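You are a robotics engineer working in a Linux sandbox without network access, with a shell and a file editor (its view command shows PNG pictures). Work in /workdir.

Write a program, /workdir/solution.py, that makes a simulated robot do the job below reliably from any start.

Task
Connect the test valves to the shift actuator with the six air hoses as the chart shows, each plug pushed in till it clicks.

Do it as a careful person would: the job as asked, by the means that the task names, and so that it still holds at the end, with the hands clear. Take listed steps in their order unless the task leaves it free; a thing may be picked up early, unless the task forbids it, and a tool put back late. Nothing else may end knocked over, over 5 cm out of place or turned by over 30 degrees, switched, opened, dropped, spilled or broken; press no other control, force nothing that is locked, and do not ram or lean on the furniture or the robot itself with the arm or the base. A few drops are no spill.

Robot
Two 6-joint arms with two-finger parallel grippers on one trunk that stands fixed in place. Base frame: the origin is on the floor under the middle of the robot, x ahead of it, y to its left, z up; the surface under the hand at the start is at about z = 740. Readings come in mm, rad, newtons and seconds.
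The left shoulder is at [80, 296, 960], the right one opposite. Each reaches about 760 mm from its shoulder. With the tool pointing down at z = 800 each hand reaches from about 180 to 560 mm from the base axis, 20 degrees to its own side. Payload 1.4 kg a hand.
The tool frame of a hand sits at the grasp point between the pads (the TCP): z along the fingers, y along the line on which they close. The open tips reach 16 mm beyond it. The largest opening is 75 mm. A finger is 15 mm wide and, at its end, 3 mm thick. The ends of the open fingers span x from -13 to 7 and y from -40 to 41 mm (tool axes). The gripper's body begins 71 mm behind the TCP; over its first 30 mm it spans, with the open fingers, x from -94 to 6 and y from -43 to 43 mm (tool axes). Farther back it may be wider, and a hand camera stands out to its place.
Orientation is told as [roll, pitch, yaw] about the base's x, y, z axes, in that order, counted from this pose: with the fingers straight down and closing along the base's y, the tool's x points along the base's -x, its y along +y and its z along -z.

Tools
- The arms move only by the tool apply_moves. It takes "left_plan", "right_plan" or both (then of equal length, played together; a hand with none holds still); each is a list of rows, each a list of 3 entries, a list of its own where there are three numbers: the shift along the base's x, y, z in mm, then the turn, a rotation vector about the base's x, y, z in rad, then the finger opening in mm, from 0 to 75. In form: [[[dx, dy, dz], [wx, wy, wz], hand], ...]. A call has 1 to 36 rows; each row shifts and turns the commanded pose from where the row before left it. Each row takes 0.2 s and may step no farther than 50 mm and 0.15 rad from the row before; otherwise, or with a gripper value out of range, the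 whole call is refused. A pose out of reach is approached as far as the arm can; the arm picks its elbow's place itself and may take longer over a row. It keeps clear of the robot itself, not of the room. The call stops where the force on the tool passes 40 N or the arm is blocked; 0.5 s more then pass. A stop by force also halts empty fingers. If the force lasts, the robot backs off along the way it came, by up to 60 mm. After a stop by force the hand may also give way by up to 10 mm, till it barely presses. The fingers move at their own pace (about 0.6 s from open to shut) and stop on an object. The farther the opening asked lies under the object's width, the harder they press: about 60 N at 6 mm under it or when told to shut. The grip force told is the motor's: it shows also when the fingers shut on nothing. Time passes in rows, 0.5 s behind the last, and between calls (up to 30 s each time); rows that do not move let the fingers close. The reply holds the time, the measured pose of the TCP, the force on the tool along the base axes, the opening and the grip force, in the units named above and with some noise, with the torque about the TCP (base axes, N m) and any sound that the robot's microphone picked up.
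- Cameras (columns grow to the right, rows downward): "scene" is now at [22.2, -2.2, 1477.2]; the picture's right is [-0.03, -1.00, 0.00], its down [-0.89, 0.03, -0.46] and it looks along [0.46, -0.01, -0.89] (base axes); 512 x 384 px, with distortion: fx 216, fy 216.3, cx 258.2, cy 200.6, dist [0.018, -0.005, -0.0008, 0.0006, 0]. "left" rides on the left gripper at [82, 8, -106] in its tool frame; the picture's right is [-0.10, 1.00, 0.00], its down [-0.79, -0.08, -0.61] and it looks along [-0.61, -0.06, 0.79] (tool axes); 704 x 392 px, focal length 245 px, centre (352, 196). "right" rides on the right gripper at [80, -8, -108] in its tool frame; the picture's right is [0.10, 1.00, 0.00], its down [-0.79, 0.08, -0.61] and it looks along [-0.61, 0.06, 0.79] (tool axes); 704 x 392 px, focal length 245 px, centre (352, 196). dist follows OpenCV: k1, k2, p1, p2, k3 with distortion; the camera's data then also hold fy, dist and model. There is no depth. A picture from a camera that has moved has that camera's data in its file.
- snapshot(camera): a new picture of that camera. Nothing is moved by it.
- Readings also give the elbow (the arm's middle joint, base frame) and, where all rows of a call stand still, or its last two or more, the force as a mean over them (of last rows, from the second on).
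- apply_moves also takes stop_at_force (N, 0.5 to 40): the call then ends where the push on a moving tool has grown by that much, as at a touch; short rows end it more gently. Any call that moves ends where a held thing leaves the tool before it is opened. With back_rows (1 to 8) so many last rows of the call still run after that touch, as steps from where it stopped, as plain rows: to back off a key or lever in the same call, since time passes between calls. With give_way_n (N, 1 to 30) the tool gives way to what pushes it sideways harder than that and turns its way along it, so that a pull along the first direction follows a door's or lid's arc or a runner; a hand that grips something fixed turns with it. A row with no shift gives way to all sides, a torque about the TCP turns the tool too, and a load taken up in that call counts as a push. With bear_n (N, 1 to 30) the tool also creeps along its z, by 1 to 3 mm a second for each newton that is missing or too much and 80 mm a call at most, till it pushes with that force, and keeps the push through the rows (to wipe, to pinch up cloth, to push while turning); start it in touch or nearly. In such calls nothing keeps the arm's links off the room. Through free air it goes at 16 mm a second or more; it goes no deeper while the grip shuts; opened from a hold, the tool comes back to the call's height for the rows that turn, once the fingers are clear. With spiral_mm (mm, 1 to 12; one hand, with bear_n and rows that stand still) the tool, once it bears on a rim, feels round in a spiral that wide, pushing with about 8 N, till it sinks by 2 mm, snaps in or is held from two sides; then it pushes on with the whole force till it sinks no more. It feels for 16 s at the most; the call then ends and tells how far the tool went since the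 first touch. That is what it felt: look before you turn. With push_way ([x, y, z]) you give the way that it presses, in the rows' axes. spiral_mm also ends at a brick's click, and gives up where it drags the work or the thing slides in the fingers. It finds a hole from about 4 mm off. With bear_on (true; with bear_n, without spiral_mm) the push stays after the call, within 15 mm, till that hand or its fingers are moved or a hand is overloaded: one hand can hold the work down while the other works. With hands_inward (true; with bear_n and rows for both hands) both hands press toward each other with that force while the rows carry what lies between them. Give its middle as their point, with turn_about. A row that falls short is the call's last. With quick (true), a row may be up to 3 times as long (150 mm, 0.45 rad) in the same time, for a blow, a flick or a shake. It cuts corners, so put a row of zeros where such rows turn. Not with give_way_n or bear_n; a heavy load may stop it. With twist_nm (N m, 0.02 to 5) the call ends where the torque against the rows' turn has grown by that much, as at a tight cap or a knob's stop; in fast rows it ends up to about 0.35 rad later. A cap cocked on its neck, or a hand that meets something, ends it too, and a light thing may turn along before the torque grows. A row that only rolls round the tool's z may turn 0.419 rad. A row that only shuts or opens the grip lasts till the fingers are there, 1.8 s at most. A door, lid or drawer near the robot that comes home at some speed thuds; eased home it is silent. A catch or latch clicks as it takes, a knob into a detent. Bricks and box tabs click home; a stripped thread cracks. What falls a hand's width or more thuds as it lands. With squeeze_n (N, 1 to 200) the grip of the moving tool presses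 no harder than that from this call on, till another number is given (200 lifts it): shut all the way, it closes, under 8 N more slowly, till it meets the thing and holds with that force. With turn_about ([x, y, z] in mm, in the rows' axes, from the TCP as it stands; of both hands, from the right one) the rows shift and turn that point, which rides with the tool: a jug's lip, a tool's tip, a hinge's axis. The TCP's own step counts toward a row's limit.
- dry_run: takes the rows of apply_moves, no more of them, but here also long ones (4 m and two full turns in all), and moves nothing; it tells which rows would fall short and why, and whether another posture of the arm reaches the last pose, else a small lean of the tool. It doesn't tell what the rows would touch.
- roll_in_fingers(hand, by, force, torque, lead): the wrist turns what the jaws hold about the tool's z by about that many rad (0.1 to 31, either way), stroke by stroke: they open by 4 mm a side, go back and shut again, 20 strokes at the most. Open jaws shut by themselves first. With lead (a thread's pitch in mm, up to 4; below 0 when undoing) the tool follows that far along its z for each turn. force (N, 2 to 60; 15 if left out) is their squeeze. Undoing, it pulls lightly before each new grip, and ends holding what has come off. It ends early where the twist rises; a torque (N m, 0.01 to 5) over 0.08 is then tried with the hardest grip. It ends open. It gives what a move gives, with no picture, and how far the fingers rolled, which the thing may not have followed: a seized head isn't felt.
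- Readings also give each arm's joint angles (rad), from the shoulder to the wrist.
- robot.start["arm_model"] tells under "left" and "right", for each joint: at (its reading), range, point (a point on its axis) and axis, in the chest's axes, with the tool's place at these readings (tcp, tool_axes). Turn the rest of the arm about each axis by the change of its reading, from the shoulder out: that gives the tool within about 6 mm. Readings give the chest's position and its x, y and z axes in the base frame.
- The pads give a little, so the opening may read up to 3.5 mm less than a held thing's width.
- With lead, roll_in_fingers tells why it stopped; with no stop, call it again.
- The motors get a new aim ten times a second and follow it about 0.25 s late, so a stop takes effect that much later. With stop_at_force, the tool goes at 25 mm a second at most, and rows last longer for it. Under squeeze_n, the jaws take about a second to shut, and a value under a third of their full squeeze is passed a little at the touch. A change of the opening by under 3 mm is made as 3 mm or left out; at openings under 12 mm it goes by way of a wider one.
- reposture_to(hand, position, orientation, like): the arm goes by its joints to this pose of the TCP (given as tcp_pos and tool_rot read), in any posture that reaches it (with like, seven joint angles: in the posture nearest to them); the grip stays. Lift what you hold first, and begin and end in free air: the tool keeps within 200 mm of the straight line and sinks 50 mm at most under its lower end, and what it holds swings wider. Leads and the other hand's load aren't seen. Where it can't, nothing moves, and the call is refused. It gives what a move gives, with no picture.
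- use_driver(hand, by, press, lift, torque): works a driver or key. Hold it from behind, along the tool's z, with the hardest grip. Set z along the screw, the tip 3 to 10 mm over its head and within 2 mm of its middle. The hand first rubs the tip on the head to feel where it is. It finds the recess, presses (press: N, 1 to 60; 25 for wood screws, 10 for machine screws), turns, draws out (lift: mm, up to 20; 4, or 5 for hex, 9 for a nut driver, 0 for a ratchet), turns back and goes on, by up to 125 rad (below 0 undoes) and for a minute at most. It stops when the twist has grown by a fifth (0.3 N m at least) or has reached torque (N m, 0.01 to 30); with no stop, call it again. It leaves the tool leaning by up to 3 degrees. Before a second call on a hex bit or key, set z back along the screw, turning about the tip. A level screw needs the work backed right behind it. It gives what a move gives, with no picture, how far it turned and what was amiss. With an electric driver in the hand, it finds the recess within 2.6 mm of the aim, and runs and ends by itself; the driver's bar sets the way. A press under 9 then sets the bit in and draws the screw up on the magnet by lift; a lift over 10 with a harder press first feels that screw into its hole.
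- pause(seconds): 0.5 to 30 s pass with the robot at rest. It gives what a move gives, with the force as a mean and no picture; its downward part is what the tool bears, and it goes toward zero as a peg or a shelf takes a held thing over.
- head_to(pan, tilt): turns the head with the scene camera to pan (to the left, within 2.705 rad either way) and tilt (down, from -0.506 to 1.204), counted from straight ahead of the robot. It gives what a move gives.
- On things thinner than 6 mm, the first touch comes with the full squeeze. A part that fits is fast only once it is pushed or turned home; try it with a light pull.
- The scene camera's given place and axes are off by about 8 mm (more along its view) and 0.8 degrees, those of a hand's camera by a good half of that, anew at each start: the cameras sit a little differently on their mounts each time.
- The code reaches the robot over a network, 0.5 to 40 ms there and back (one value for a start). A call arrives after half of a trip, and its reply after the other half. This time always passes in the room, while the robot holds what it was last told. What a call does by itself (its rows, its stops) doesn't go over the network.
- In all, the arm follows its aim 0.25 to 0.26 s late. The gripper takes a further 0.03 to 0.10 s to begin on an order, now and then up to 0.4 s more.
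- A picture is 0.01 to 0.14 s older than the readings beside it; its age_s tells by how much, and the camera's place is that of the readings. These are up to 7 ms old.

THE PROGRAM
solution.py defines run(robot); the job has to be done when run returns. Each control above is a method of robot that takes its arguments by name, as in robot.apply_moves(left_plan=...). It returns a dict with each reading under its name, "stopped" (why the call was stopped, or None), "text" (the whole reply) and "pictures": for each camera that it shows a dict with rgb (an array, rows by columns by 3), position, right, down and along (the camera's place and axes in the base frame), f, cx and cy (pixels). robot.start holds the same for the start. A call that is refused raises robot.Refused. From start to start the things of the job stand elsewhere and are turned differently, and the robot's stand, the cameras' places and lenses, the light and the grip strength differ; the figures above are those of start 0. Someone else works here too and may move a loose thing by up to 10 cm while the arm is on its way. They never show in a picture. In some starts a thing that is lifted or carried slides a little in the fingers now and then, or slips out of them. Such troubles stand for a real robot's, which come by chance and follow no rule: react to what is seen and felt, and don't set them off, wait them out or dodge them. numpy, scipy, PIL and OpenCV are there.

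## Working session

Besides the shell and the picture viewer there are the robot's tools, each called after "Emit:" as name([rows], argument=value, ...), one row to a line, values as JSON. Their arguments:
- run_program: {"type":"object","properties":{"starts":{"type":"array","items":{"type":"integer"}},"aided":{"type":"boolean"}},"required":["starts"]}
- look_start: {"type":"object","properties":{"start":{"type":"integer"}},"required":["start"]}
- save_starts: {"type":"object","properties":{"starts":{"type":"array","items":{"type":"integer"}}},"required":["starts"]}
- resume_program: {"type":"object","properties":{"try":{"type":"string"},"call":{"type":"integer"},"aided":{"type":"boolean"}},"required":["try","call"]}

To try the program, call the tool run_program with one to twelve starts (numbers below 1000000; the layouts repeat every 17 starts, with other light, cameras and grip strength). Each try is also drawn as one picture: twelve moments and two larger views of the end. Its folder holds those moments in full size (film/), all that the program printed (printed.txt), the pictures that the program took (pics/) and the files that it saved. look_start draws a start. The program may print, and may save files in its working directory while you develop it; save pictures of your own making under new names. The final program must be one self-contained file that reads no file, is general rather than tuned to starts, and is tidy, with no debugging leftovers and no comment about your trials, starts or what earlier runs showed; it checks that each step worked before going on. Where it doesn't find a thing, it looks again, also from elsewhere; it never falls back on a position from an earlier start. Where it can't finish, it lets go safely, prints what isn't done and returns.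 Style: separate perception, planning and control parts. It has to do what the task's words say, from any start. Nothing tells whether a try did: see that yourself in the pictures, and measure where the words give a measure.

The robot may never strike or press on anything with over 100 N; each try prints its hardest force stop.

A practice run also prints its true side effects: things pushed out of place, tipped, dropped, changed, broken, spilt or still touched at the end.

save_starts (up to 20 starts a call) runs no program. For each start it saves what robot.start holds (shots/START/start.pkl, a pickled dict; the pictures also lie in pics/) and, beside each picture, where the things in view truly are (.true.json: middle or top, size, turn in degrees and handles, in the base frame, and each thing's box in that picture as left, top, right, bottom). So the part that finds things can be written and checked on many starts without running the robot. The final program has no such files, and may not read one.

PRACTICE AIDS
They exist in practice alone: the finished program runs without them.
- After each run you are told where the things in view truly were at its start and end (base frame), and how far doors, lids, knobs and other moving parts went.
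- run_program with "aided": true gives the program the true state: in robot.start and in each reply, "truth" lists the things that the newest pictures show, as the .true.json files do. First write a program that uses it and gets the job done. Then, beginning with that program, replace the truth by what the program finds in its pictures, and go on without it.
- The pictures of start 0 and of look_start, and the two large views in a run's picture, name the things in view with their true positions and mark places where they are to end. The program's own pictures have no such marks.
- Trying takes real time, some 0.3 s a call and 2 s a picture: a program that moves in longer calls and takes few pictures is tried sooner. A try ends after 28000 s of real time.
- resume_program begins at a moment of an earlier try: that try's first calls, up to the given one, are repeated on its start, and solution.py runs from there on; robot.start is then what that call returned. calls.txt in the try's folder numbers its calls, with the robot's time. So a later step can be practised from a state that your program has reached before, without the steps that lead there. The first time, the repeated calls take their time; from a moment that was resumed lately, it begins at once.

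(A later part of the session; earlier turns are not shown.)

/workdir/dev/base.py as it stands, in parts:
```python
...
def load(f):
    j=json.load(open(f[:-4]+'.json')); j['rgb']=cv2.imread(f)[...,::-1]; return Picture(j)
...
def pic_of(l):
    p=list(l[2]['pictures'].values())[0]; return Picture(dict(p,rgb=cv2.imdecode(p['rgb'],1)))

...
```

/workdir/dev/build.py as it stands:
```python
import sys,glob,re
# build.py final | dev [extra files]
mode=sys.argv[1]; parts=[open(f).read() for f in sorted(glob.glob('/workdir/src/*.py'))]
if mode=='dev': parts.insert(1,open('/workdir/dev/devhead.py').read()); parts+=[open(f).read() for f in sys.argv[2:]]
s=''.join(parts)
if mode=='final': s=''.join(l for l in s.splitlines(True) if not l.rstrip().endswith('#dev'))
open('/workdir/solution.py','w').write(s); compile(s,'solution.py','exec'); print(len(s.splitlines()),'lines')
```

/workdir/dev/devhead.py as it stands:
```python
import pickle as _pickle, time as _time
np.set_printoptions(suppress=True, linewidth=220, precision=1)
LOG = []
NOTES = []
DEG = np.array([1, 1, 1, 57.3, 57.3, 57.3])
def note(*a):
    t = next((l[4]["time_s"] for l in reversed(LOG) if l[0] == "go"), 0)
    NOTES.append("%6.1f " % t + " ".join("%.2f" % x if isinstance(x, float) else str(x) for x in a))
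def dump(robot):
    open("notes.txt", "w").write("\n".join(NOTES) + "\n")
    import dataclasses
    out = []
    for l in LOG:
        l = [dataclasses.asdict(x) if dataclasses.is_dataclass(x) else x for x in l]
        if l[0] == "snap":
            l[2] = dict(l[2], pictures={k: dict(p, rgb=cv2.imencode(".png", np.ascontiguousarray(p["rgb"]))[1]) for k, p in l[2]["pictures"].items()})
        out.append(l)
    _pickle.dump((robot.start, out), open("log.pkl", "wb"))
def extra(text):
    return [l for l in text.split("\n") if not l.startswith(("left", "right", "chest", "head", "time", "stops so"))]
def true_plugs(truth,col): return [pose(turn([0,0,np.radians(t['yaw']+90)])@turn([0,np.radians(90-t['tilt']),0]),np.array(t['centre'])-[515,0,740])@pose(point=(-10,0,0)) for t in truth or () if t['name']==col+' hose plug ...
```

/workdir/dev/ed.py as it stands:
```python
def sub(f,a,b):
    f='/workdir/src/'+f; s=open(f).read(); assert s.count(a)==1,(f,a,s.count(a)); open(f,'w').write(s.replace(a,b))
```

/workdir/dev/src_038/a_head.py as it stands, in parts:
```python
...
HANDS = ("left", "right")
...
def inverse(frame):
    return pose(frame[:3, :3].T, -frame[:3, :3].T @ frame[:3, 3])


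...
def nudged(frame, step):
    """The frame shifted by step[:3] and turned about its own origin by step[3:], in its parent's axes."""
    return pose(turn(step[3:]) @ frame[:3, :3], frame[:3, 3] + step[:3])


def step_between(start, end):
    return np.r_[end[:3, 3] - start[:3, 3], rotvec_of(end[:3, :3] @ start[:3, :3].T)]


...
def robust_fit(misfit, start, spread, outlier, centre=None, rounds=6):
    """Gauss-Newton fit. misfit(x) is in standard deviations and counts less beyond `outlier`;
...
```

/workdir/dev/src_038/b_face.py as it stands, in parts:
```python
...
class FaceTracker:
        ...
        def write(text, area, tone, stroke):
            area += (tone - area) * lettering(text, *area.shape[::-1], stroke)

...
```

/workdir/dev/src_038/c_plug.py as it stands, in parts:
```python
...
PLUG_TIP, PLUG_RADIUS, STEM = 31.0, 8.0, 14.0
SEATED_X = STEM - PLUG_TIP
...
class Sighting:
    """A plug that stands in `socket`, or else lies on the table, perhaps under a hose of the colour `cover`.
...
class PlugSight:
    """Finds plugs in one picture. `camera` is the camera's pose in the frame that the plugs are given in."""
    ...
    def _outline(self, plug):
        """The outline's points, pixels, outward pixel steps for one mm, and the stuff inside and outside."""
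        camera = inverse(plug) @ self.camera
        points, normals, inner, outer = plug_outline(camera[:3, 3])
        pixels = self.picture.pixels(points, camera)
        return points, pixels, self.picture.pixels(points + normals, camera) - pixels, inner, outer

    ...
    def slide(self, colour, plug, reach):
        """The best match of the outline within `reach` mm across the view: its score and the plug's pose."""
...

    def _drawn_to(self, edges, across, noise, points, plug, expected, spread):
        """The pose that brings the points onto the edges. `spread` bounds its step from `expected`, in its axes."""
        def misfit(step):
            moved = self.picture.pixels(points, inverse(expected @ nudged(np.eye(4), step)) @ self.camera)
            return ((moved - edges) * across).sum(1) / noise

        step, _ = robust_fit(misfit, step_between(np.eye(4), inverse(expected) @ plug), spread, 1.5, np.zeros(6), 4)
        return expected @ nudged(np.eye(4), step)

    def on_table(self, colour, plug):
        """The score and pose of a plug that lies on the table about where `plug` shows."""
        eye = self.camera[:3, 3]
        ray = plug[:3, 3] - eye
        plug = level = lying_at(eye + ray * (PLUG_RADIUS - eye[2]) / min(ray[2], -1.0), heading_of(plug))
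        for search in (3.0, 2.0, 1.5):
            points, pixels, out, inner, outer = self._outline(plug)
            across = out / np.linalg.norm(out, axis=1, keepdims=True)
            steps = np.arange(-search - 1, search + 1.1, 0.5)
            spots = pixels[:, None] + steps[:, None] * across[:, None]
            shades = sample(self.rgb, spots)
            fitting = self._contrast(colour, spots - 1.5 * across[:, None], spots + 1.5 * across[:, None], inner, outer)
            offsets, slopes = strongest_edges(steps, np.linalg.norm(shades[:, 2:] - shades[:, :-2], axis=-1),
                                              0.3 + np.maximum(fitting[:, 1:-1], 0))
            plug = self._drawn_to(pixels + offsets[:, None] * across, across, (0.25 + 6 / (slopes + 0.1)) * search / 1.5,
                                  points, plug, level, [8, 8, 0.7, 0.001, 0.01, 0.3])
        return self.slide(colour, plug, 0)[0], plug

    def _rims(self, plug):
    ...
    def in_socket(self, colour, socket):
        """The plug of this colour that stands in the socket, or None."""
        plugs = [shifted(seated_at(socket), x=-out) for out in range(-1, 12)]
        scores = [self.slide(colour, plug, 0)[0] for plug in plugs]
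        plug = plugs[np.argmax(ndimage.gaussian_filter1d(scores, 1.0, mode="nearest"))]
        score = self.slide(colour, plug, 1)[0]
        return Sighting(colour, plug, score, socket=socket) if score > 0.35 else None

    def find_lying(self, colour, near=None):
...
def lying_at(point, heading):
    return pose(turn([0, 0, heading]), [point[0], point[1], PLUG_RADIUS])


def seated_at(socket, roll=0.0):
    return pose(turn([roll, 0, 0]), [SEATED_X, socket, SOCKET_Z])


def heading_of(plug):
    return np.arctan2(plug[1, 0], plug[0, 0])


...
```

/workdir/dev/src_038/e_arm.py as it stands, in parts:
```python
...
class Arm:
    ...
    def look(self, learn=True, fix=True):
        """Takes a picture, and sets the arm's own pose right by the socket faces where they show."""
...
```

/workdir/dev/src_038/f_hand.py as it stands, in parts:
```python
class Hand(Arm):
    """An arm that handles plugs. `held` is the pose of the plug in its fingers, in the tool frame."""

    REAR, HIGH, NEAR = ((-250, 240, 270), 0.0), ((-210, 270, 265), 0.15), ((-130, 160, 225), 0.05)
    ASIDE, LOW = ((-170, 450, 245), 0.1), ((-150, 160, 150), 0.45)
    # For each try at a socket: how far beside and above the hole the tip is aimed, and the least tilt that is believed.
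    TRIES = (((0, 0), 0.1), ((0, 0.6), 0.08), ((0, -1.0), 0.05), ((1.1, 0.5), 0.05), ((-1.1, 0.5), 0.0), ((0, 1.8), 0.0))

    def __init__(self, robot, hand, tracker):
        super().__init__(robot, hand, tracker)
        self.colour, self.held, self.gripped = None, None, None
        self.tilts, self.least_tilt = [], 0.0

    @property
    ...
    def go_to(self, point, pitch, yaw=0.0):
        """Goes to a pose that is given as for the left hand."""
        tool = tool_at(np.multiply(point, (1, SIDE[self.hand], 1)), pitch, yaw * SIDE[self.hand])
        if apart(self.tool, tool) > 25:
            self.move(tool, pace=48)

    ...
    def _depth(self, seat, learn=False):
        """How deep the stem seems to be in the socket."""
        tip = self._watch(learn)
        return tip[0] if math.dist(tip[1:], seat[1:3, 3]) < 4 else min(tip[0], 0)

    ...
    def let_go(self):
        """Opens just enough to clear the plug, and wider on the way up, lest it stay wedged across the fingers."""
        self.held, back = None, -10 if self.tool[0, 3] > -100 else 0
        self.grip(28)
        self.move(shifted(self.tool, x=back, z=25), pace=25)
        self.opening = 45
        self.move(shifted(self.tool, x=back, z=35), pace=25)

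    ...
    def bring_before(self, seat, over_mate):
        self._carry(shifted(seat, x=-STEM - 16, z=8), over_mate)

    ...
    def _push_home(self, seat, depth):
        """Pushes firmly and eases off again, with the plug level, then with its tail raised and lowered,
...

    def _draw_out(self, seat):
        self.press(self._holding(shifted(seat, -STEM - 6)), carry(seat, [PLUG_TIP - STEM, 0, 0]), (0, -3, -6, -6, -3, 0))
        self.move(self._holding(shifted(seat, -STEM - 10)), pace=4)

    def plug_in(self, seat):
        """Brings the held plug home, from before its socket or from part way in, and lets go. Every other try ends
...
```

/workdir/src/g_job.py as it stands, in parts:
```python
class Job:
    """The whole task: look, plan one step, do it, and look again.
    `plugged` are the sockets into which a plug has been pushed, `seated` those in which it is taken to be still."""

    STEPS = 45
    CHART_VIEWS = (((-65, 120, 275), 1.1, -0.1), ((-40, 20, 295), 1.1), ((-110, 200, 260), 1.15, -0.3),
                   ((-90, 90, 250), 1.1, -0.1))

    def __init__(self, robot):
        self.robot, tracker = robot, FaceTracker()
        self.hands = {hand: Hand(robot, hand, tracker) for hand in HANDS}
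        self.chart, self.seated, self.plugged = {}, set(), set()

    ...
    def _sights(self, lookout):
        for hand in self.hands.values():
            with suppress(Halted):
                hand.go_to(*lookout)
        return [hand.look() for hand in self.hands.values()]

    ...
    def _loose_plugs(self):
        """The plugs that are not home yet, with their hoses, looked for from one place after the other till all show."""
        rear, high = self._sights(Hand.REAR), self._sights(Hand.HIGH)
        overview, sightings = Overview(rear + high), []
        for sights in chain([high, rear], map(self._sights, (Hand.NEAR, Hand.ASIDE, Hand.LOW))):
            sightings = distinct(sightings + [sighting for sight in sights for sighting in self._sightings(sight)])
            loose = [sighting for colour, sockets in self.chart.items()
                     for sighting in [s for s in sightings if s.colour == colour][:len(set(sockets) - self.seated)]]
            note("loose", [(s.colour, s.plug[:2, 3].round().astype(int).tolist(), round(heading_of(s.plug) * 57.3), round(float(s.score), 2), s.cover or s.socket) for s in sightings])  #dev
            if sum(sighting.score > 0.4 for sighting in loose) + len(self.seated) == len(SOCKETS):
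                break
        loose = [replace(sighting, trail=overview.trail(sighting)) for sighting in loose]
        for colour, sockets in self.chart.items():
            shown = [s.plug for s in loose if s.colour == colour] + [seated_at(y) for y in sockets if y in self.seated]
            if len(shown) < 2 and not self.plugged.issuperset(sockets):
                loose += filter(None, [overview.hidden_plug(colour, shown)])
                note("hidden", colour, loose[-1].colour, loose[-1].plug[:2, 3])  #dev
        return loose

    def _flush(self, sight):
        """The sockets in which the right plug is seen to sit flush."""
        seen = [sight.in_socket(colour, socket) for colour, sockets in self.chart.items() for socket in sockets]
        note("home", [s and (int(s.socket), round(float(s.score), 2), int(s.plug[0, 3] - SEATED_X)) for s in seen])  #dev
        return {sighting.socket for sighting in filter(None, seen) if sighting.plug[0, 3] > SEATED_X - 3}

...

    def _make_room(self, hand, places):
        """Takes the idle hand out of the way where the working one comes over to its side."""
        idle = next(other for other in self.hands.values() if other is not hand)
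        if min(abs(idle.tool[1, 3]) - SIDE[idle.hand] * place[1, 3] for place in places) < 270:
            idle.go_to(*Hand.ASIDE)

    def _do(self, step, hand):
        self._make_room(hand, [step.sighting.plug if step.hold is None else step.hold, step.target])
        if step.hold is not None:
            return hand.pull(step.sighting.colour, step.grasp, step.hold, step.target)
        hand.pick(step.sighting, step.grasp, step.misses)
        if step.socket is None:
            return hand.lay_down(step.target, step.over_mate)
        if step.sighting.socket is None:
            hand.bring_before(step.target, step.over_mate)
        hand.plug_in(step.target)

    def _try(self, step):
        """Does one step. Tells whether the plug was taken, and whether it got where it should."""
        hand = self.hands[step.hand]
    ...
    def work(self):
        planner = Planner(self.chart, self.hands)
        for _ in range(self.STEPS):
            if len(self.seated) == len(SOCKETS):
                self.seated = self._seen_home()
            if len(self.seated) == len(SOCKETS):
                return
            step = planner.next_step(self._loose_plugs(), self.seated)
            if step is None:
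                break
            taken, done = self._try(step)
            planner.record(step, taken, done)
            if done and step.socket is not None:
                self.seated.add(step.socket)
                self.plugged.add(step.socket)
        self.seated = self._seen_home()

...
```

```bash
cd /workdir; python - <<'E'
exec(open('dev/ed.py').read())
sub('c_plug.py','''    def _drawn_to(self, edges, across, noise, points, plug, expected, spread):
        """The pose that brings the points onto the edges. `spread` bounds its step from `expected`, in its axes."""
        def misfit(step):
            moved = self.picture.pixels(points, inverse(expected @ nudged(np.eye(4), step)) @ self.camera)
            return ((moved - edges) * across).sum(1) / noise

        step, _ = robust_fit(misfit, step_between(np.eye(4), inverse(expected) @ plug), spread, 1.5, np.zeros(6), 4)
        return expected @ nudged(np.eye(4), step)

    def on_table(self, colour, plug):
        """The score and pose of a plug that lies on the table about where `plug` shows."""
        eye = self.camera[:3, 3]
        ray = plug[:3, 3] - eye
        plug = level = lying_at(eye + ray * (PLUG_RADIUS - eye[2]) / min(ray[2], -1.0), heading_of(plug))
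        for search in (3.0, 2.0, 1.5):
            points, pixels, out, inner, outer = self._outline(plug)
''','''    def _fitted(self, colour, expected, spread):
        """The pose that brings the outline onto the picture's edges. `spread` bounds its step from `expected`."""
        def moved(step):
            return expected @ nudged(np.eye(4), step)

        def misfit(step):
            return ((self.picture.pixels(points, inverse(moved(step)) @ self.camera) - edges) * across).sum(1) / noise

        step = np.zeros(6)
        for search in (3.0, 2.0, 1.5):
            points, pixels, out, inner, outer = self._outline(moved(step))
''')
sub('c_plug.py','''            plug = self._drawn_to(pixels + offsets[:, None] * across, across, (0.25 + 6 / (slopes + 0.1)) * search / 1.5,
                                  points, plug, level, [8, 8, 0.7, 0.001, 0.01, 0.3])
        return self.slide(colour, plug, 0)[0], plug
''','''            edges, noise = pixels + offsets[:, None] * across, (0.25 + 6 / (slopes + 0.1)) * search / 1.5
            step, _ = robust_fit(misfit, step, spread, 1.5, np.zeros(6), 4)
        return moved(step)

    def on_table(self, colour, plug):
        """The score and pose of a plug that lies on the table about where `plug` shows."""
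        eye = self.camera[:3, 3]
        ray = plug[:3, 3] - eye
        level = lying_at(eye + ray * (PLUG_RADIUS - eye[2]) / min(ray[2], -1.0), heading_of(plug))
        plug = self._fitted(colour, level, [8, 8, 0.7, 0.001, 0.01, 0.3])
        return self.slide(colour, plug, 0)[0], plug
''')
sub('c_plug.py','''        return Sighting(colour, plug, score, socket=socket) if score > 0.35 else None
''','''        if score < 0.35:
            return None
        return Sighting(colour, self._fitted(colour, plug, [4, 0.5] + [0.001] * 4), score, socket=socket)
''')
sub('f_hand.py','''    ASIDE, LOW = ((-170, 450, 245), 0.1), ((-150, 160, 150), 0.45)
''','''    ASIDE, LOW, CLOSE = ((-170, 450, 245), 0.1), ((-150, 160, 150), 0.45), ((-115, 205, 130), 0.42)
''')
sub('f_hand.py','''    def _draw_out(self, seat):
''','''    def push_back(self, seat):
        """Pushes home again a plug that its hose has tugged out a little, and lets go."""
        self._push_home(seat, self._depth(seat, learn=True))
        self.let_go()

    def _draw_out(self, seat):
''')
sub('g_job.py','''    `plugged` are the sockets into which a plug has been pushed, `seated` those in which it is taken to be still."""''',
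'''    `pushes` counts how often a plug has been pushed home in each socket; in those `seated` it is taken to be still."""''')
sub('g_job.py','''self.chart, self.seated, self.plugged = {}, set(), set()''','''self.chart, self.seated, self.pushes = {}, set(), Counter()''')
sub('g_job.py','''not self.plugged.issuperset(sockets):''','''not all(self.pushes[y] for y in sockets):''')
s=open('src/g_job.py').read()
a=s.index('    def _flush(self, sight):'); b=s.index('    def _make_room')
s=s[:a]+'''    def _flush(self, sights):
        """The sockets in which these pictures show the right plug to sit flush, or nearly so if pushing doesn't help."""
        flush = set()
        for colour, socket in ((colour, socket) for colour, sockets in self.chart.items() for socket in sockets):
            gaps = [SEATED_X - seen.plug[0, 3] for sight in sights if (seen := sight.in_socket(colour, socket))]
            note("home", colour, socket, np.array(gaps))  #dev
            if gaps and np.median(gaps) < (1.2 if self.pushes[socket] < 3 else 3):
                flush.add(socket)
        return flush

    def _seen_home(self):
        """The sockets that are seen to be done. Those in doubt are looked at from close by as well."""
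        sights = self._sights(Hand.LOW) + self._sights(Hand.CLOSE)
        home = self._flush(sights)
        for aside, socket in product((0, 40), sorted(self.seated)):
            if socket not in home:
                hand = self.hands[HANDS[socket < 0]]
                with suppress(Halted):
                    self._make_room(hand, [seated_at(socket)])
                    hand.go_to((-95, abs(socket) + aside, 110), 0.4)
                    sights.append(hand.look())
                    home = self._flush(sights)
        return home

'''+s[b:]
open('src/g_job.py','w').write(s)
sub('g_job.py','''            hand.bring_before(step.target, step.over_mate)
        hand.plug_in(step.target)
''','''            hand.bring_before(step.target, step.over_mate)
        elif self.pushes[step.socket]:
            return hand.push_back(step.target)
        hand.plug_in(step.target)
''')
sub('g_job.py','''                self.plugged.add(step.socket)
''','''                self.pushes[step.socket] += 1
''')
E
cat > dev/t76.py <<'E'
exec(open('/workdir/dev/base.py').read())
V=pickle.load(open('dev/final_views.pkl','rb')); G={}
for run,kind,l,T in V:
    S=PlugSight(pic_of(l),l[6])
    for (c,s),x in T.items():
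        if g:=S.in_socket(c,s): G.setdefault((run,s,508-x),[]).append(SEATED_X-g.plug[0,3])
for x in range(6):
    a=np.array([np.median(v) for k,v in G.items() if k[2]==x and len(v)>1])
    if len(a): print(x,len(a),np.percentile(a,[0,2,50,98,100]),'over 1.2:',(a>1.2).sum())
E
python dev/t76.py; grep " plan " runs/038_start474/notes.txt | head -3 | cut -c1-220;  grep " plan " runs/038_start423/notes.txt | head -5 | cut -c1-220
```

```text
0 293 [-1.6 -1.2 -0.2  0.8  3.8] over 1.2: 1
1 41 [-0.5 -0.4  0.6  2.   3. ] over 1.2: 6
2 10 [0.8 0.9 1.5 2.  2. ] over 1.2: 8
3 6 [2.3 2.3 2.9 3.4 3.4] over 1.2: 6
4 2 [3.7 3.7 3.7 3.8 3.8] over 1.2: 2
5 1 [4.6 4.6 4.6 4.6 4.6] over 1.2: 1
  82.6 plan 29.32 Wl90 Wr-249 Bl250 Br-51 Gr-131 Gl210 Rr170 Yl130 Yr-211 Rl-89 Ol-169 Or50 | b<w0.2/0.3 b<w0.8/0.8 g<b0.2/0.7 g<w0.4/0.6 w<g0.7/0.3
 160.9 plan 28.45 Wr-249 Bl250 Br-51 Gr-131 Gl210 Rr170 Yl130 Yr-211 Rl-89 Ol-169 Or50 | b<w0.2/0.4 b<w0.8/0.8 g<b0.2/0.7 g<w0.4/0.6 y<g0.5/0.7 w<g0.7/0.3
 227.3 plan 42.24 Bl~210 Gl~130 Br-51 Bl250 Gr-131 Yr-211 Gl210 Yl130 Rr170 Rl-89 Ol-169 Or50 | b<w0.2/0.5 b<w0.8/0.5 g<b1.0/0.8 g<y0.0/0.0 g<w0.2/0.5 g<w0.9/0.5 y<b0.2/0.4 y<b0.8/0.6 y<b0.9/0.8 y<g0.7/0.5 y<w0.2/0.5 y<w
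  82.3 plan 35.74 Wl90 Bl250 Wr-249 Br-51 Gr-131 Gl210 Rr170 Yl130 Yr-211 Ol-169 Rl-89 Or50 | b<w0.2/0.3 b<w0.8/0.8 g<b0.2/0.7 g<w0.4/0.6 y<g0.5/0.7 w<b0.5/0.4 w<g0.6/0.3
 150.0 plan 32.69 Bl250 Wr-249 Br-51 Gr-131 Gl210 Rr170 Yl130 Yr-211 Rl-89 Ol-169 Or50 | b<w0.2/0.4 b<w0.8/0.8 g<b0.2/0.7 g<w0.4/0.6 y<g0.5/0.7 w<b0.4/0.3 w<g0.7/0.3
 205.0 plan 29.15 Wr-249 Gr-131 Br-51 Gl210 Rr170 Yl130 Yr-211 Rl-89 Ol-169 Or50 | b<g0.5/0.4 b<w0.2/0.4 b<w0.8/0.8 g<b0.2/0.7 g<w0.3/0.6 y<g0.2/1.0 w<b0.5/0.3 w<g0.7/0.3
 265.3 plan 17.60 Gl210 Yr-211 Yl130 Br-51 Gr-131 Rr170 Rl-89 Ol-169 Or50 | b<g0.6/0.5 b<w0.5/0.5 b<w0.9/0.5 y<g0.3/0.0 y<w0.0/0.5
 328.5 plan 14.69 Yr-211 Yl130 Br-51 Gr-131 Rr170 Rl-89 Ol-169 Or50 | b<w0.5/0.5 b<w0.9/0.5 g<b0.6/0.7 g<b0.6/0.7 g<b0.7/0.8 y<w0.0/0.5
```

```bash
cd /workdir; cat src/b_face.py src/b_rig.py src/c_trail.py
```

```text
# ======================================================================================
# Perception
# ======================================================================================

class Picture:
    """A camera picture with the pose of its camera (x right, y down, z along the view)."""

    def __init__(self, data):
        self.rgb = np.ascontiguousarray(data["rgb"][..., :3])
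        self.gray = cv2.cvtColor(self.rgb, cv2.COLOR_RGB2GRAY).astype(np.float32)
        self.focal = np.array([data["f"], data.get("fy", data["f"])])
        self.centre = np.array([data["cx"], data["cy"]]) - 0.5
        self.radial = np.array(data.get("dist", (0, 0)), float)[:2]
        axes = np.array([data["right"], data["down"], data["along"]], float).T
        self.camera = pose(Rotation.from_matrix(axes).as_matrix(), data["position"])

    def pixels(self, points, camera=None):
        """Where points show; those behind the camera land far outside the picture."""
        local = carry(inverse(self.camera if camera is None else camera), points)
        flat = local[..., :2] / np.maximum(local[..., 2:], 1e-3)
        if self.radial.any():
            square = np.minimum((flat ** 2).sum(-1, keepdims=True), 3.0)
            flat = flat * (1 + self.radial[0] * square + self.radial[1] * square ** 2)
        return flat * self.focal + self.centre

    def rays(self, pixels):
        """Directions of view in the camera's axes, for a lens without distortion."""
        flat = (np.asarray(pixels, float) - self.centre) / self.focal
        return np.concatenate([flat, np.ones_like(flat[..., :1])], -1)

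    def holds(self, pixels, margin=0):
        height, width = self.gray.shape
        return ((pixels > margin) & (pixels < [width - 1 - margin, height - 1 - margin])).all(-1)


def sample(image, pixels, outside=0.0):
    at = np.clip(pixels, -1e4, 1e4).astype(np.float32)
    return cv2.remap(image, at[..., 0], at[..., 1], cv2.INTER_LINEAR, borderValue=(outside,) * 4)


def hsv_of(rgb):
    """Hue in degrees from -60 (purple) on, saturation and value."""
    hue, saturation, value = cv2.split(cv2.cvtColor(np.float32(rgb) / 255, cv2.COLOR_RGB2HSV))
    return (hue + 60) % 360 - 60, saturation, value


def lettering(text, width, height, stroke):
    """The text as an ink map that just fills width by height pixels."""
    sheet = np.zeros((200, 120 * len(text) + 100), np.uint8)
    cv2.putText(sheet, text, (30, 150), cv2.FONT_HERSHEY_SIMPLEX, 4, 255, stroke, cv2.LINE_AA)
    x, y, w, h = cv2.boundingRect(sheet)
    return cv2.resize(sheet[y:y + h, x:x + w], (width, height), interpolation=cv2.INTER_AREA) / np.float32(255)


def peak_offset(before, at, after):
    return 0.5 * (before - after) / min(before - 2 * at + after, -1e-9)


@dataclass
class FaceFix:
    """A camera's pose in the rig's frame, as found from the socket faces."""
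    camera: np.ndarray
    information: np.ndarray
    marks: int
    score: float


class FaceTracker:
    """Finds a hand camera's pose from the holes and the lettering on the two socket faces."""

    SCALE, LEFT, TOP = 2.0, 320.0, 92.0
    WORDS = (("TEST", 203.2, 162.3, 13.0, 24.7), ("VALVES", 157.6, 96.8, 13.0, 24.7),
             ("SPLIT", -44.3, -95.6, 12.6, 25.8), ("GEAR", -124.2, -175.7, 12.6, 25.8),
             ("RANGE", -204.6, -255.4, 14.0, 24.4))

    def __init__(self):
        self.drawing = cv2.GaussianBlur(self._draw(), (0, 0), 1.0)
        self.marks = [(y, SOCKET_Z, 7, 7) for y in SOCKETS] + [(y, 60.5, 7, 8.5) for y in SOCKETS]
        self.marks += [(y, 19, 11, 7) for y in (193, 172, 148, 128, 107, -57, -83, -137, -163, -217, -243)]

    def _draw(self):
        fine = 4 * self.SCALE
        sheet = np.full((int(110 * fine), int(640 * fine)), 110, np.float32)

        def box(left, right, low, high):
            return sheet[round((self.TOP - high) * fine):round((self.TOP - low) * fine),
                         round((self.LEFT - left) * fine):round((self.LEFT - right) * fine)]

        def write(text, area, tone, stroke):
            area += (tone - area) * lettering(text, *area.shape[::-1], stroke)

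        box(292, -292, 4, 11)[:] = box(-33, -267, 11, 70)[:] = 25
        box(274, 26, 11, 70)[:] = 150
        for middle in (-70, -150, -230):
            box(middle + 37, middle - 37, 11, 70)[:] = 80
        for y, name in zip(SOCKETS, "123456ABABAB"):
            cv2.circle(sheet, (round((self.LEFT - y) * fine), round((self.TOP - SOCKET_Z) * fine)),
                       round(3.4 * fine), 25, -1)
            half = 3.0 if name == "1" else 4.2
            write(name, box(y + half, y - half, 52.4, 68.0), 30 if y > 0 else 200, 26)
        for text, *area in self.WORDS:
            write(text, box(*area), 40 if area[0] > 0 else 190, 18)
        return cv2.resize(sheet, None, fx=0.25, fy=0.25, interpolation=cv2.INTER_AREA)

    def _to_picture(self, picture, camera, scale, border=0):
        """Homography from the pixels of a flat view of the faces to those of the picture."""
        lens = np.diag([*picture.focal, 1.0])
        lens[:2, 2] = picture.centre
        plane = np.array([[0, 0, 0], [-1 / scale, 0, self.LEFT + border - 0.5 / scale],
                          [0, -1 / scale, self.TOP + border - 0.5 / scale]])
        plane[:, 2] -= camera[:3, 3]
        return lens @ camera[:3, :3].T @ plane

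    def _flat_view(self, picture, camera, scale, border=0):
        size = (int((640 + 2 * border) * scale), int((110 + 2 * border) * scale))
        return cv2.warpPerspective(picture.gray, self._to_picture(picture, camera, scale, border), size,
                                   flags=cv2.INTER_LINEAR | cv2.WARP_INVERSE_MAP, borderValue=-1e4)

    def _in_sight(self, camera, y):
        sight = np.array([0, y, SOCKET_Z]) - camera[:3, 3]
        return sight[0] > 0.3 * np.linalg.norm(sight) and sight @ camera[:3, 2] > 30

    def _guesses(self, picture, camera, reach, count):
        """Poses that each bring one socket's whole column onto a likely match, with that socket's y."""
        view = self._flat_view(picture, camera, 1.0, reach)
        view[view < 0] = 100
        drawing = cv2.resize(self.drawing, None, fx=1 / self.SCALE, fy=1 / self.SCALE, interpolation=cv2.INTER_AREA)
        found = []
        for y in filter(lambda y: self._in_sight(camera, y), SOCKETS):
            column, row = int(self.LEFT - y - 16), int(self.TOP - 68)
            scores = cv2.matchTemplate(view[row:row + 56 + 2 * reach, column:column + 32 + 2 * reach],
                                       drawing[row:row + 56, column:column + 32], cv2.TM_CCOEFF_NORMED)
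            for _ in range(2):
                _, score, _, (u, v) = cv2.minMaxLoc(scores)
                cv2.circle(scores, (u, v), 12, -1, -1)
                wanted = np.array([0, y, SOCKET_Z]) - camera[:3, 3]
                seen = wanted - [0, u - reach, v - reach]
                found.append((score, y, nudged(camera, np.r_[0, 0, 0, np.cross(unit(seen), unit(wanted))])))
        return [(guess, y) for _, y, guess in sorted(found, key=lambda f: -f[0])[:count]]

    def _match(self, picture, camera, search, near, within):
        """The marks that show within `search` mm of their places: points, pixels and scores."""
        view = self._flat_view(picture, camera, self.SCALE)
        to_picture = self._to_picture(picture, camera, self.SCALE)
        pad = int(search * self.SCALE)
        points, pixels, scores = [], [], []
        for y, z, half_width, half_height in self.marks:
            u0, u1, v0, v1 = (round(c * self.SCALE) for c in (self.LEFT - y - half_width, self.LEFT - y + half_width,
                                                              self.TOP - z - half_height, self.TOP - z + half_height))
            window = view[v0 - pad:v1 + pad, u0 - pad:u1 + pad]
            if abs(y - near) > within or not self._in_sight(camera, y) or window.min() < 0:
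                continue
            match = cv2.matchTemplate(window, self.drawing[v0:v1, u0:u1], cv2.TM_CCOEFF_NORMED)
            _, score, _, (u, v) = cv2.minMaxLoc(match)
            if score > 0.6 and 0 < u < 2 * pad and 0 < v < 2 * pad:
                spot = to_picture @ [(u0 + u1 - 1) / 2 + u - pad + peak_offset(*match[v, u - 1:u + 2]),
                                     (v0 + v1 - 1) / 2 + v - pad + peak_offset(*match[v - 1:v + 2, u]), 1]
                points.append((0, y, z))
                pixels.append(spot[:2] / spot[2])
                scores.append(score)
        return np.array(points, float), np.array(pixels), np.array(scores)

    def _grow(self, picture, expected, spread, camera, near):
        """Fits the pose to the marks round one socket, then to more and more of them."""
        for search, within in ((5, 50), (5, 100), (4, 200), (3, 700), (2, 700)):
            points, pixels, scores = self._match(picture, camera, search, near, within)
            if len(points) < 2:
                continue
            noise = (0.15 + 1.2 * (1 - scores))[:, None] * (search / 2)
            step, information = robust_fit(
                lambda s: ((picture.pixels(points, nudged(expected, s)) - pixels) / noise).ravel(),
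                step_between(expected, camera), spread, 2.0, centre=np.zeros(6))
            camera = nudged(expected, step)
        if len(points) < 5:
            return None
        good = np.linalg.norm(picture.pixels(points, camera) - pixels, axis=1) < 1.0
        return FaceFix(camera, information, int(good.sum()), float((scores[good] ** 3).sum()))

    def locate(self, picture, expected, settled):
        """The camera's pose in the rig's frame or None; `settled` tells that `expected` is good to a few mm."""
        spread = np.repeat([4.0, 0.015] if settled else [12.0, 0.06], 3)
        guesses = self._guesses(picture, expected, *((12, 3) if settled else (50, 8)))
        fixes = [self._grow(picture, expected, spread, guess, y) for guess, y in guesses]
        best = max(filter(None, fixes), key=lambda fix: fix.score, default=None)
        return best if best and best.marks >= (8 if settled else 14) else None


FINGER_END = np.array([10.0, 38.5, 14.5])


def nominal_mount(hand):
    """The hand camera's pose in the tool frame, as built."""
    place = np.array([80.0, 8.0 * SIDE[hand], -108.0])
    along, right = unit(-place), unit([-0.1 * SIDE[hand], 1, 0])
    return pose(np.array([right, np.cross(along, right), along]).T, place)


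def find_mount(hand, pictures):
    """The hand camera's pose in the tool frame, from the wide open fingers, which stay dark in all pictures."""
    zoom, top, left = 4, 105, 235
    brightest = np.max([picture.gray for picture in pictures], 0)[top:top + 115, left:left + 234]
    brightest = cv2.resize(brightest, None, fx=zoom, fy=zoom, interpolation=cv2.INTER_CUBIC)
    dark = np.percentile(brightest, 4)
    blobs, _ = ndimage.label(brightest < dark + 0.4 * (np.median(brightest[:30 * zoom]) - dark))
    ends = []
    for roots in np.array_split(blobs[-1], 2):
        if not roots.any():
            return None
        rows, columns = np.nonzero(blobs == np.bincount(roots[roots > 0]).argmax())
        end = rows < rows.min() + 2.5 * zoom
        ends.append((np.array([columns[end].mean(), rows[end].mean()]) + 0.5) / zoom - 0.5 + [left, top])
    mount, points = nominal_mount(hand), FINGER_END * [[1, -1, 1], [1, 1, 1]]

    def misfit(shift):
        return (pictures[0].pixels(points, nudged(mount, np.r_[shift, 0, 0, 0])) - ends).ravel()

    shift, _ = robust_fit(misfit, np.zeros(3), [20] * 3, 100)
    if np.abs(misfit(shift)).max() > 2.5 or np.linalg.norm(shift) > 25:
        return None
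    return nudged(mount, np.r_[shift, 0, 0, 0])



def rig_pattern():
    """Points on the two blocks and round them, and how bright each is."""
    spots = [(x, y, 6, 35) for x in (12, 35, 58) for y in (17, -17)]
    spots += [(x, y, 70, 50) for x in (16, 50) for y in (-110, -190)]
    for y in VALVES.values():
        spots += [(47, y, 80, 40), (68, y, 80, 40), (57, y - 20, 70, 100), (0, y - 20, 45, 150), (0, y, 28, 140)]
    for y in PORTS.values():
        spots += [(0, y, 45, 70), (0, y, 28, 70), (50, y, 62, 110)]
    for y in SOCKETS:
        spots += [(8, y, 70, 190), (25, y, 70, 180), (-5, y, 4, 60), (-25, y, 0, 110)]
    return np.array(spots, float)[:, :3], np.array(spots, float)[:, 3]


def find_rig(picture):
    """The rig's rough pose from a scene picture, or None."""
    points, tones = rig_pattern()
    gray, tones = cv2.GaussianBlur(picture.gray, (0, 0), 0.8), unit(tones - tones.mean())
    x, y, yaw = 550.0, 0.0, 0.0
    for step, count in ((9.0, 25), (2.0, 5)):
        steps = step * np.arange(-count, count + 1)
        places = grid(x + steps, y + steps, TABLE_Z).reshape(-1, 3)
        found = []
        for angle in yaw + steps[abs(steps) < 120] / RIG_HALF_WIDTH:
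            seen = sample(gray, picture.pixels(places[:, None] + points @ turn([0, 0, angle]).T))
            scores = seen @ tones / (seen.std(1) + 5) / np.sqrt(len(tones))
            found.append((scores.max(), *places[scores.argmax(), :2], angle))
        score, x, y, yaw = max(found)
    note("rig", float(score), float(x), float(y), float(yaw))  #dev
    return pose(turn([0, 0, yaw]), (x, y, TABLE_Z)) if score > 0.7 else None


# The chart is read in a flat view: each row is ROW high, and its three columns span these pixels.
ROW, NUMBERS, BAR, NAMES = 40, (15, 85), (100, 300), (308, 440)
BY_HUE = ("red", "orange", "yellow", "green", "blue")


def coloured_bars(rgb):
    """The bars that stand on white paper in an upright picture, from the top down: their corners and hues."""
    hue, saturation, value = hsv_of(rgb)
    paper, bars = (saturation < 0.25) & (value > 0.45), []
    for low, high, lettering_gap in ((-25, 12, 25), (12, 150, 3), (190, 260, 25)):
        vivid = (saturation > 0.35) & (value > 0.3) & (hue > low) & (hue <= high)
        blobs, _ = ndimage.label(ndimage.binary_closing(vivid, np.ones((1, lettering_gap))))
        for number in np.flatnonzero(np.bincount(blobs.ravel())[1:] > 300) + 1:
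            blob = blobs == number
            spots = np.argwhere(blob)[:, ::-1].astype(np.float32)
            size = cv2.minAreaRect(spots)[1]
            rim = ndimage.binary_dilation(blob, iterations=3) & ~ndimage.binary_dilation(blob, iterations=2)
            if 3 < max(size) / min(size) < 14 and paper[rim].mean() > 0.8:
                corners = [spots[(spots @ way).argmax()] for way in ((-1, -1), (1, -1), (1, 1), (-1, 1))]
                bars.append((np.array(corners), hue[blob & vivid].mean()))
    middle = np.median([corners[:, 0].mean() for corners, _ in bars] or 0)
    return sorted((bar for bar in bars if bar[0][0, 0] < middle < bar[0][1, 0]), key=lambda bar: bar[0][:, 1].mean())


def likeness(cell, texts):
    """How much the dark print in a cell looks like each of the texts. A last letter counts as much as a word."""
    ink = np.clip((np.percentile(cell, 80) - cell) / max(np.ptp(cell), 1.0) - 0.15, 0, 1)
    x, y, width, height = cv2.boundingRect(ndimage.binary_opening(ink > 0.2, np.ones((6, 1))).astype(np.uint8))
    words = [text.split() for text in texts]
    spans = [(x, width)] if len(words[0]) == 1 else [(x, width - 18), (x + width - 13, 13)]
    if min(spans[0][1], height) < 4:
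        return np.zeros(len(texts))

    def match(word, left, wide):
        letters = cv2.GaussianBlur(np.pad(lettering(word, wide, height, 26), 1), (0, 0), 1.2)
        return cv2.matchTemplate(np.pad(ink, 3)[y:y + height + 6, left:left + wide + 6], letters, cv2.TM_CCOEFF_NORMED).max()

    return np.array([np.mean([match(word, *span) for word, span in zip(text, spans)]) for text in words])


def read_column(flat, left, right, texts):
    """Which of the texts stands in each row, each of them once, and how well that matches."""
    scores = np.array([likeness(row[4:-4, left:right], texts) for row in np.split(flat, len(texts))])
    LOG.append(("column", scores))  #dev
    rows, choice = linear_sum_assignment(scores, maximize=True)
    return [texts[index] for index in choice], scores[rows, choice].min()


def read_chart(picture):
    """For each colour the y of its valve and of its port, or None if the chart doesn't show whole."""
    upright = np.s_[::-1, ::-1] if picture.camera[2, 1] > 0 else np.s_[:]
    bars, readings = coloured_bars(picture.rgb[upright]), [(0.0, None)]
    if len(bars) != len(BY_HUE):
        return None
    colours = [BY_HUE[rank] for rank in np.argsort(np.argsort([hue for _, hue in bars]))]
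    gray, seen = np.ascontiguousarray(picture.gray[upright]), np.concatenate([corners for corners, _ in bars])
    for white in range(len(VALVES)):
        corners = np.float32([(BAR[side], (row + part) * ROW) for row in range(len(VALVES)) if row != white
                              for side, part in ((0, 0.17), (1, 0.17), (1, 0.83), (0, 0.83))])
        mapping, _ = cv2.findHomography(seen, corners)
        flat = cv2.warpPerspective(gray, mapping, (NAMES[1], len(VALVES) * ROW), flags=cv2.INTER_CUBIC, borderValue=-1e3)
        misfit = (cv2.perspectiveTransform(seen[None], mapping)[0] - corners)[:, 1].std()
        note("white", white, float(misfit), float(flat[:, NUMBERS[0]:].min()))  #dev
        if misfit > 0.16 * ROW or flat[:, NUMBERS[0]:].min() < -200:
            continue
        valves, valves_match = read_column(flat, *NUMBERS, [str(number) for number in VALVES])
        ports, ports_match = read_column(flat, *NAMES, list(PORTS))
        rows = zip(colours[:white] + ["white"] + colours[white:], valves, ports)
        readings.append((min(valves_match, ports_match),
                         {colour: (VALVES[int(valve)], PORTS[port]) for colour, valve, port in rows}))
        LOG.append(("flat", readings[-1][0], flat))  #dev
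    match, chart = max(readings, key=lambda reading: reading[0])
    note("chart", float(match), chart)  #dev
    return chart if match > 0.4 else None


class Overview:
    """The table as seen from above, put together from the pictures of both hands. Points are complex numbers."""

    CELL, CORNER, STRIDE = 1.5, -380 - 540j, 4
    POINTS = grid(np.arange(CORNER.real, 120, CELL), np.arange(CORNER.imag, 540, CELL), 3)
    BENDS = np.linspace(-0.45, 0.45, 7)

    def __init__(self, sights):
        self.maps = {colour: np.zeros(self.POINTS.shape[:2], np.float32) for colour in COLOURS}
        for sight in sights:
            eye, pixels = sight.camera[:3, 3], sight.picture.pixels(self.POINTS, sight.camera)
            shown = sight.picture.holds(pixels) & (self.POINTS[..., 1] * eye[1] >= 0) & ~behind_blocks(eye, self.POINTS)
            for colour in COLOURS:
                self.maps[colour][shown] = sample(sight.maps[colour], pixels)[shown]
        self.maps["white"][self.POINTS[..., 0] < TABLE_EDGE + 12] = 0

    def _at(self, image, points):
        cells = (np.atleast_2d(points) - self.CORNER) / self.CELL
        return sample(image, np.stack([cells.real, cells.imag], -1)).reshape(np.shape(points))

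    def _lines(self, colour):
        """The map of a colour without its broad patches."""
        disc = cv2.getStructuringElement(cv2.MORPH_ELLIPSE, (9, 9))
        return cv2.GaussianBlur(cv2.morphologyEx(self.maps[colour], cv2.MORPH_TOPHAT, disc), (0, 0), 0.7)

    def _follow(self, colour, start, headings=np.linspace(-np.pi, np.pi, 24)):
        """The smooth path from a point that keeps best to the lines of a colour and never meets itself."""
        lines, paths, merits = self._lines(colour), np.full((len(headings), 1), start), np.zeros(len(headings))
        best = 0.0, paths[0]
        for _ in range(420 // self.STRIDE):
            turned = headings[:, None] + self.BENDS
            points = paths[:, -1:] + self.STRIDE * np.exp(1j * turned)
            gains = (merits[:, None] + self._at(lines, points) - 0.15 - 2.5 * self.BENDS ** 2).ravel()
            order, points, turned = np.argsort(-gains), points.ravel(), turned.ravel()
            cells = np.c_[points.real / 2.5, points.imag / 2.5, turned / 0.3][order].round() @ [1e6, 1e3, 1]
            kept = order[np.sort(np.unique(cells, return_index=True)[1])[:300]]
            paths, headings = np.c_[paths[kept // len(self.BENDS)], points[kept]], turned[kept]
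            merits = gains[kept] - (np.abs(paths[:, :-4] - paths[:, -1:]) < 5).any(1)
            best = max(best, (merits.max(), paths[merits.argmax()]), key=lambda found: found[0])
        return best[1]

    def _surveyed(self, colour, path):
        points = np.interp(np.arange(0, len(path), 1 / self.STRIDE), range(len(path)), path)
        own, others = self._at(self.maps[colour], points), [other for other in COLOURS if other != colour]
        loads = []
        for other in others:
            above = np.maximum(self._at(self.maps[other], points) - own - 0.2, 0) * (own < 0.4)
            spans = ndimage.find_objects(ndimage.label(ndimage.maximum_filter1d(above, 9))[0])
            loads += [((span.start + span.stop) / 2, other) for span, in spans if above[span].sum() > 1]
        foreign = np.max([self.maps[other] for other in others], 0) - cv2.dilate(self.maps[colour], np.ones((3, 3)))
        room = np.float32(ndimage.distance_transform_edt(foreign < 0.4)) * self.CELL
        bare = ndimage.uniform_filter1d(own, 15) > 0.3
        return Trail(np.c_[points.real, points.imag], loads, self._at(room, points) * bare)

    def trail(self, sighting):
        tail, backward = carry(sighting.plug, [-18, 0, 0]), heading_of(sighting.plug) + np.pi + self.BENDS
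        return self._surveyed(sighting.colour, self._follow(sighting.colour, complex(*tail[:2]), backward))

    def hidden_plug(self, colour, mates):
        """The plug at that end of a hose which is farther from its plugs that show, or None if the hose doesn't."""
        lines = self._lines(colour)
        seed = complex(*cv2.minMaxLoc(lines * cv2.blur(lines, (21, 21)))[3]) * self.CELL + self.CORNER
        path = self._follow(colour, self._follow(colour, seed)[-1])
        if len(path) < 15:
            return None
        path = max(path, path[::-1], key=lambda way: sum(abs(way[0] - complex(*mate[:2, 3])) for mate in mates))
        heading = np.angle(path[0] - path[3])
        middle = path[0] + 15 * np.exp(1j * heading)
        return Sighting(colour, lying_at((middle.real, middle.imag), heading), 0.0, trail=self._surveyed(colour, path))
```

```bash
cd /workdir; python dev/build.py final; cp solution.py /tmp/final.py; python dev/build.py dev; awk 'length>120{n++} length>125{m++} END{print n, m}' /tmp/final.py; python -m pyflakes /tmp/final.py 2>&1 | head; python - <<'E'
import ast,re,collections
s=open('/tmp/final.py').read(); t=ast.parse(s)
words=collections.Counter(re.findall(r'[A-Za-z_]\w*',s))
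names=set()
for n in ast.walk(t):
    if isinstance(n,(ast.FunctionDef,ast.ClassDef)): names.add(n.name)
    if isinstance(n,ast.Name) and isinstance(n.ctx,ast.Store): names.add(n.id)
    if isinstance(n,ast.Attribute) and isinstance(n.ctx,ast.Store): names.add(n.attr)
    if isinstance(n,ast.alias): names.add(n.asname or n.name)
print([n for n in names if words[n]<2])
E
grep -n -E "note\(|LOG|truth|DEG|dump" /tmp/final.py
```

```text
1971 lines
2026 lines
28 8
python3.13: No module named pyflakes
[]
```

```bash
cd /workdir; for f in src/*.py; do awk -v f=$(basename $f) 'length>120 && $0 !~ /#dev$/ {print f":"NR": "$0}' $f; done
```

```text
b_rig.py:69:         return cv2.matchTemplate(np.pad(ink, 3)[y:y + height + 6, left:left + wide + 6], letters, cv2.TM_CCOEFF_NORMED).max()
b_rig.py:94:         flat = cv2.warpPerspective(gray, mapping, (NAMES[1], len(VALVES) * ROW), flags=cv2.INTER_CUBIC, borderValue=-1e3)
c_plug.py:65:     return steps[best + 1] + 0.5 * np.clip([peak_offset(*three) for three in around], -1, 1), np.maximum(around[:, 1], 0)
c_plug.py:87:     bands = {"red": (-15, 11), "orange": (14, 32 + 8 * shine + 22 * bleached), "brass": (32 + 8 * shine, 46 - 4 * shine),
c_plug.py:141:         paint, brass = (sample(self.maps[name], inside) - sample(self.maps[name], outside) for name in (colour, "brass"))
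c_plug.py:142:         return np.where((inner == BRASS)[:, None], brass, np.where((outer == BRASS)[:, None], (paint - brass) / 2, paint))
c_plug.py:216:             return (((self.picture.pixels(points, inverse(moved(step)) @ self.camera) - edges) * out).sum(1) + step[6]) / noise
c_plug.py:228:             step, _ = robust_fit(misfit, step, [*spread, 0.001, 0.1 if len(tilts) > 1 else 0.005, 0.02, 1.0], 1.5, centre, 4)
c_plug.py:241:         share, other = max((min(self._shown(other, plug, PLUG_TOP).mean(), 2 * self._shown(other, plug, PLUG_FLANKS).mean()),
c_plug.py:255:         shown = ndimage.uniform_filter1d(self._shown(colour, hold, grid(np.arange(-8, 9), offsets, 2 - PLUG_RADIUS)).mean(1), 3)
d_plan.py:150:     """The trouble of drawing a plug from `start` to `place` with this loose hose on its own: a free one is dragged along
d_plan.py:216:             trouble += 1 + 3 * self._hindrance(move, place, mate) + sum(covering(hose, place) for _, hose in self._others(move))
d_plan.py:231:             mate = Place(-100, place.y + 355 * side, 1.3 * side) if place.gap(mate) > 370 else Place(*mate[:2], 0.8 * side)
d_plan.py:244:         return self._trouble(move), Layout(hoses, frozenset(covers), frozenset(l for l in loads if loose_ends(hoses[l.lower])))
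d_plan.py:407:             shares = [(gap.argmin(), abs(end - gap.argmin() / HOSE_LENGTH)) for end, gap in gaps.items() if gap.min() < 10]
d_plan.py:422:             return any(encloses(hose, spot) for hose in layout.hoses if not loose_ends(hose)), -(min(trail.room[at], 18) // 9)
d_plan.py:445:         return next((place.frame for place in places if self.reach.takes(hand, Grasp(PUSHING_PITCH), place, layout.seats)), None)
d_plan.py:452:         step = Step(sighting, hand, grasp, place.frame, over_mate=passes(start, place, mate), misses=self.misses[move[:2]])
d_plan.py:462:         return Step(sighting, hand, Grasp(PUSHING_PITCH), seated_at(socket, self.reach.roll(hand, socket) or 0), socket=socket)
d_plan.py:476:         cost, self.plan = min(self._improved(layout, plan, known) for plan in ([kept] if fits else [direct] * 2) + [direct])
e_arm.py:183:             lag = np.clip(lag + 0.6 * steady * (self.leaning * self.FRICTION - lag), -1.2 * self.FRICTION, 1.2 * self.FRICTION)
f_hand.py:9:     TRIES = (((0, 0), 0.1), ((0, 0.6), 0.08), ((0, -1.0), 0.05), ((1.1, 0.5), 0.05), ((-1.1, 0.5), 0.0), ((0, 1.8), 0.0))
f_hand.py:67:         score, plug, _ = self.look(fix=self.fix is not None).close_up(sighting.colour, sighting.plug, (8, 9), (0.1, 4, 4))
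f_hand.py:72:         """Brings the shut fingers down at an offset from the plug, then over its axis, and pushes hoses off by opening."""
f_hand.py:223:         self.move(*(self._holding(shifted(touching, *way)) for way in (sight, 1.5 * sight + [3, 0, 0])), pace=2, free=False)
f_hand.py:247:         self.press(self._holding(shifted(seat, -STEM - 6)), carry(seat, [PLUG_TIP - STEM, 0, 0]), (0, -3, -6, -6, -3, 0))
g_job.py:70:         """The plugs that are not home yet, with their hoses, looked for from one place after the other till all show."""
g_job.py:89:         """The sockets in which these pictures show the right plug to sit flush, or nearly so if pushing doesn't help."""
```

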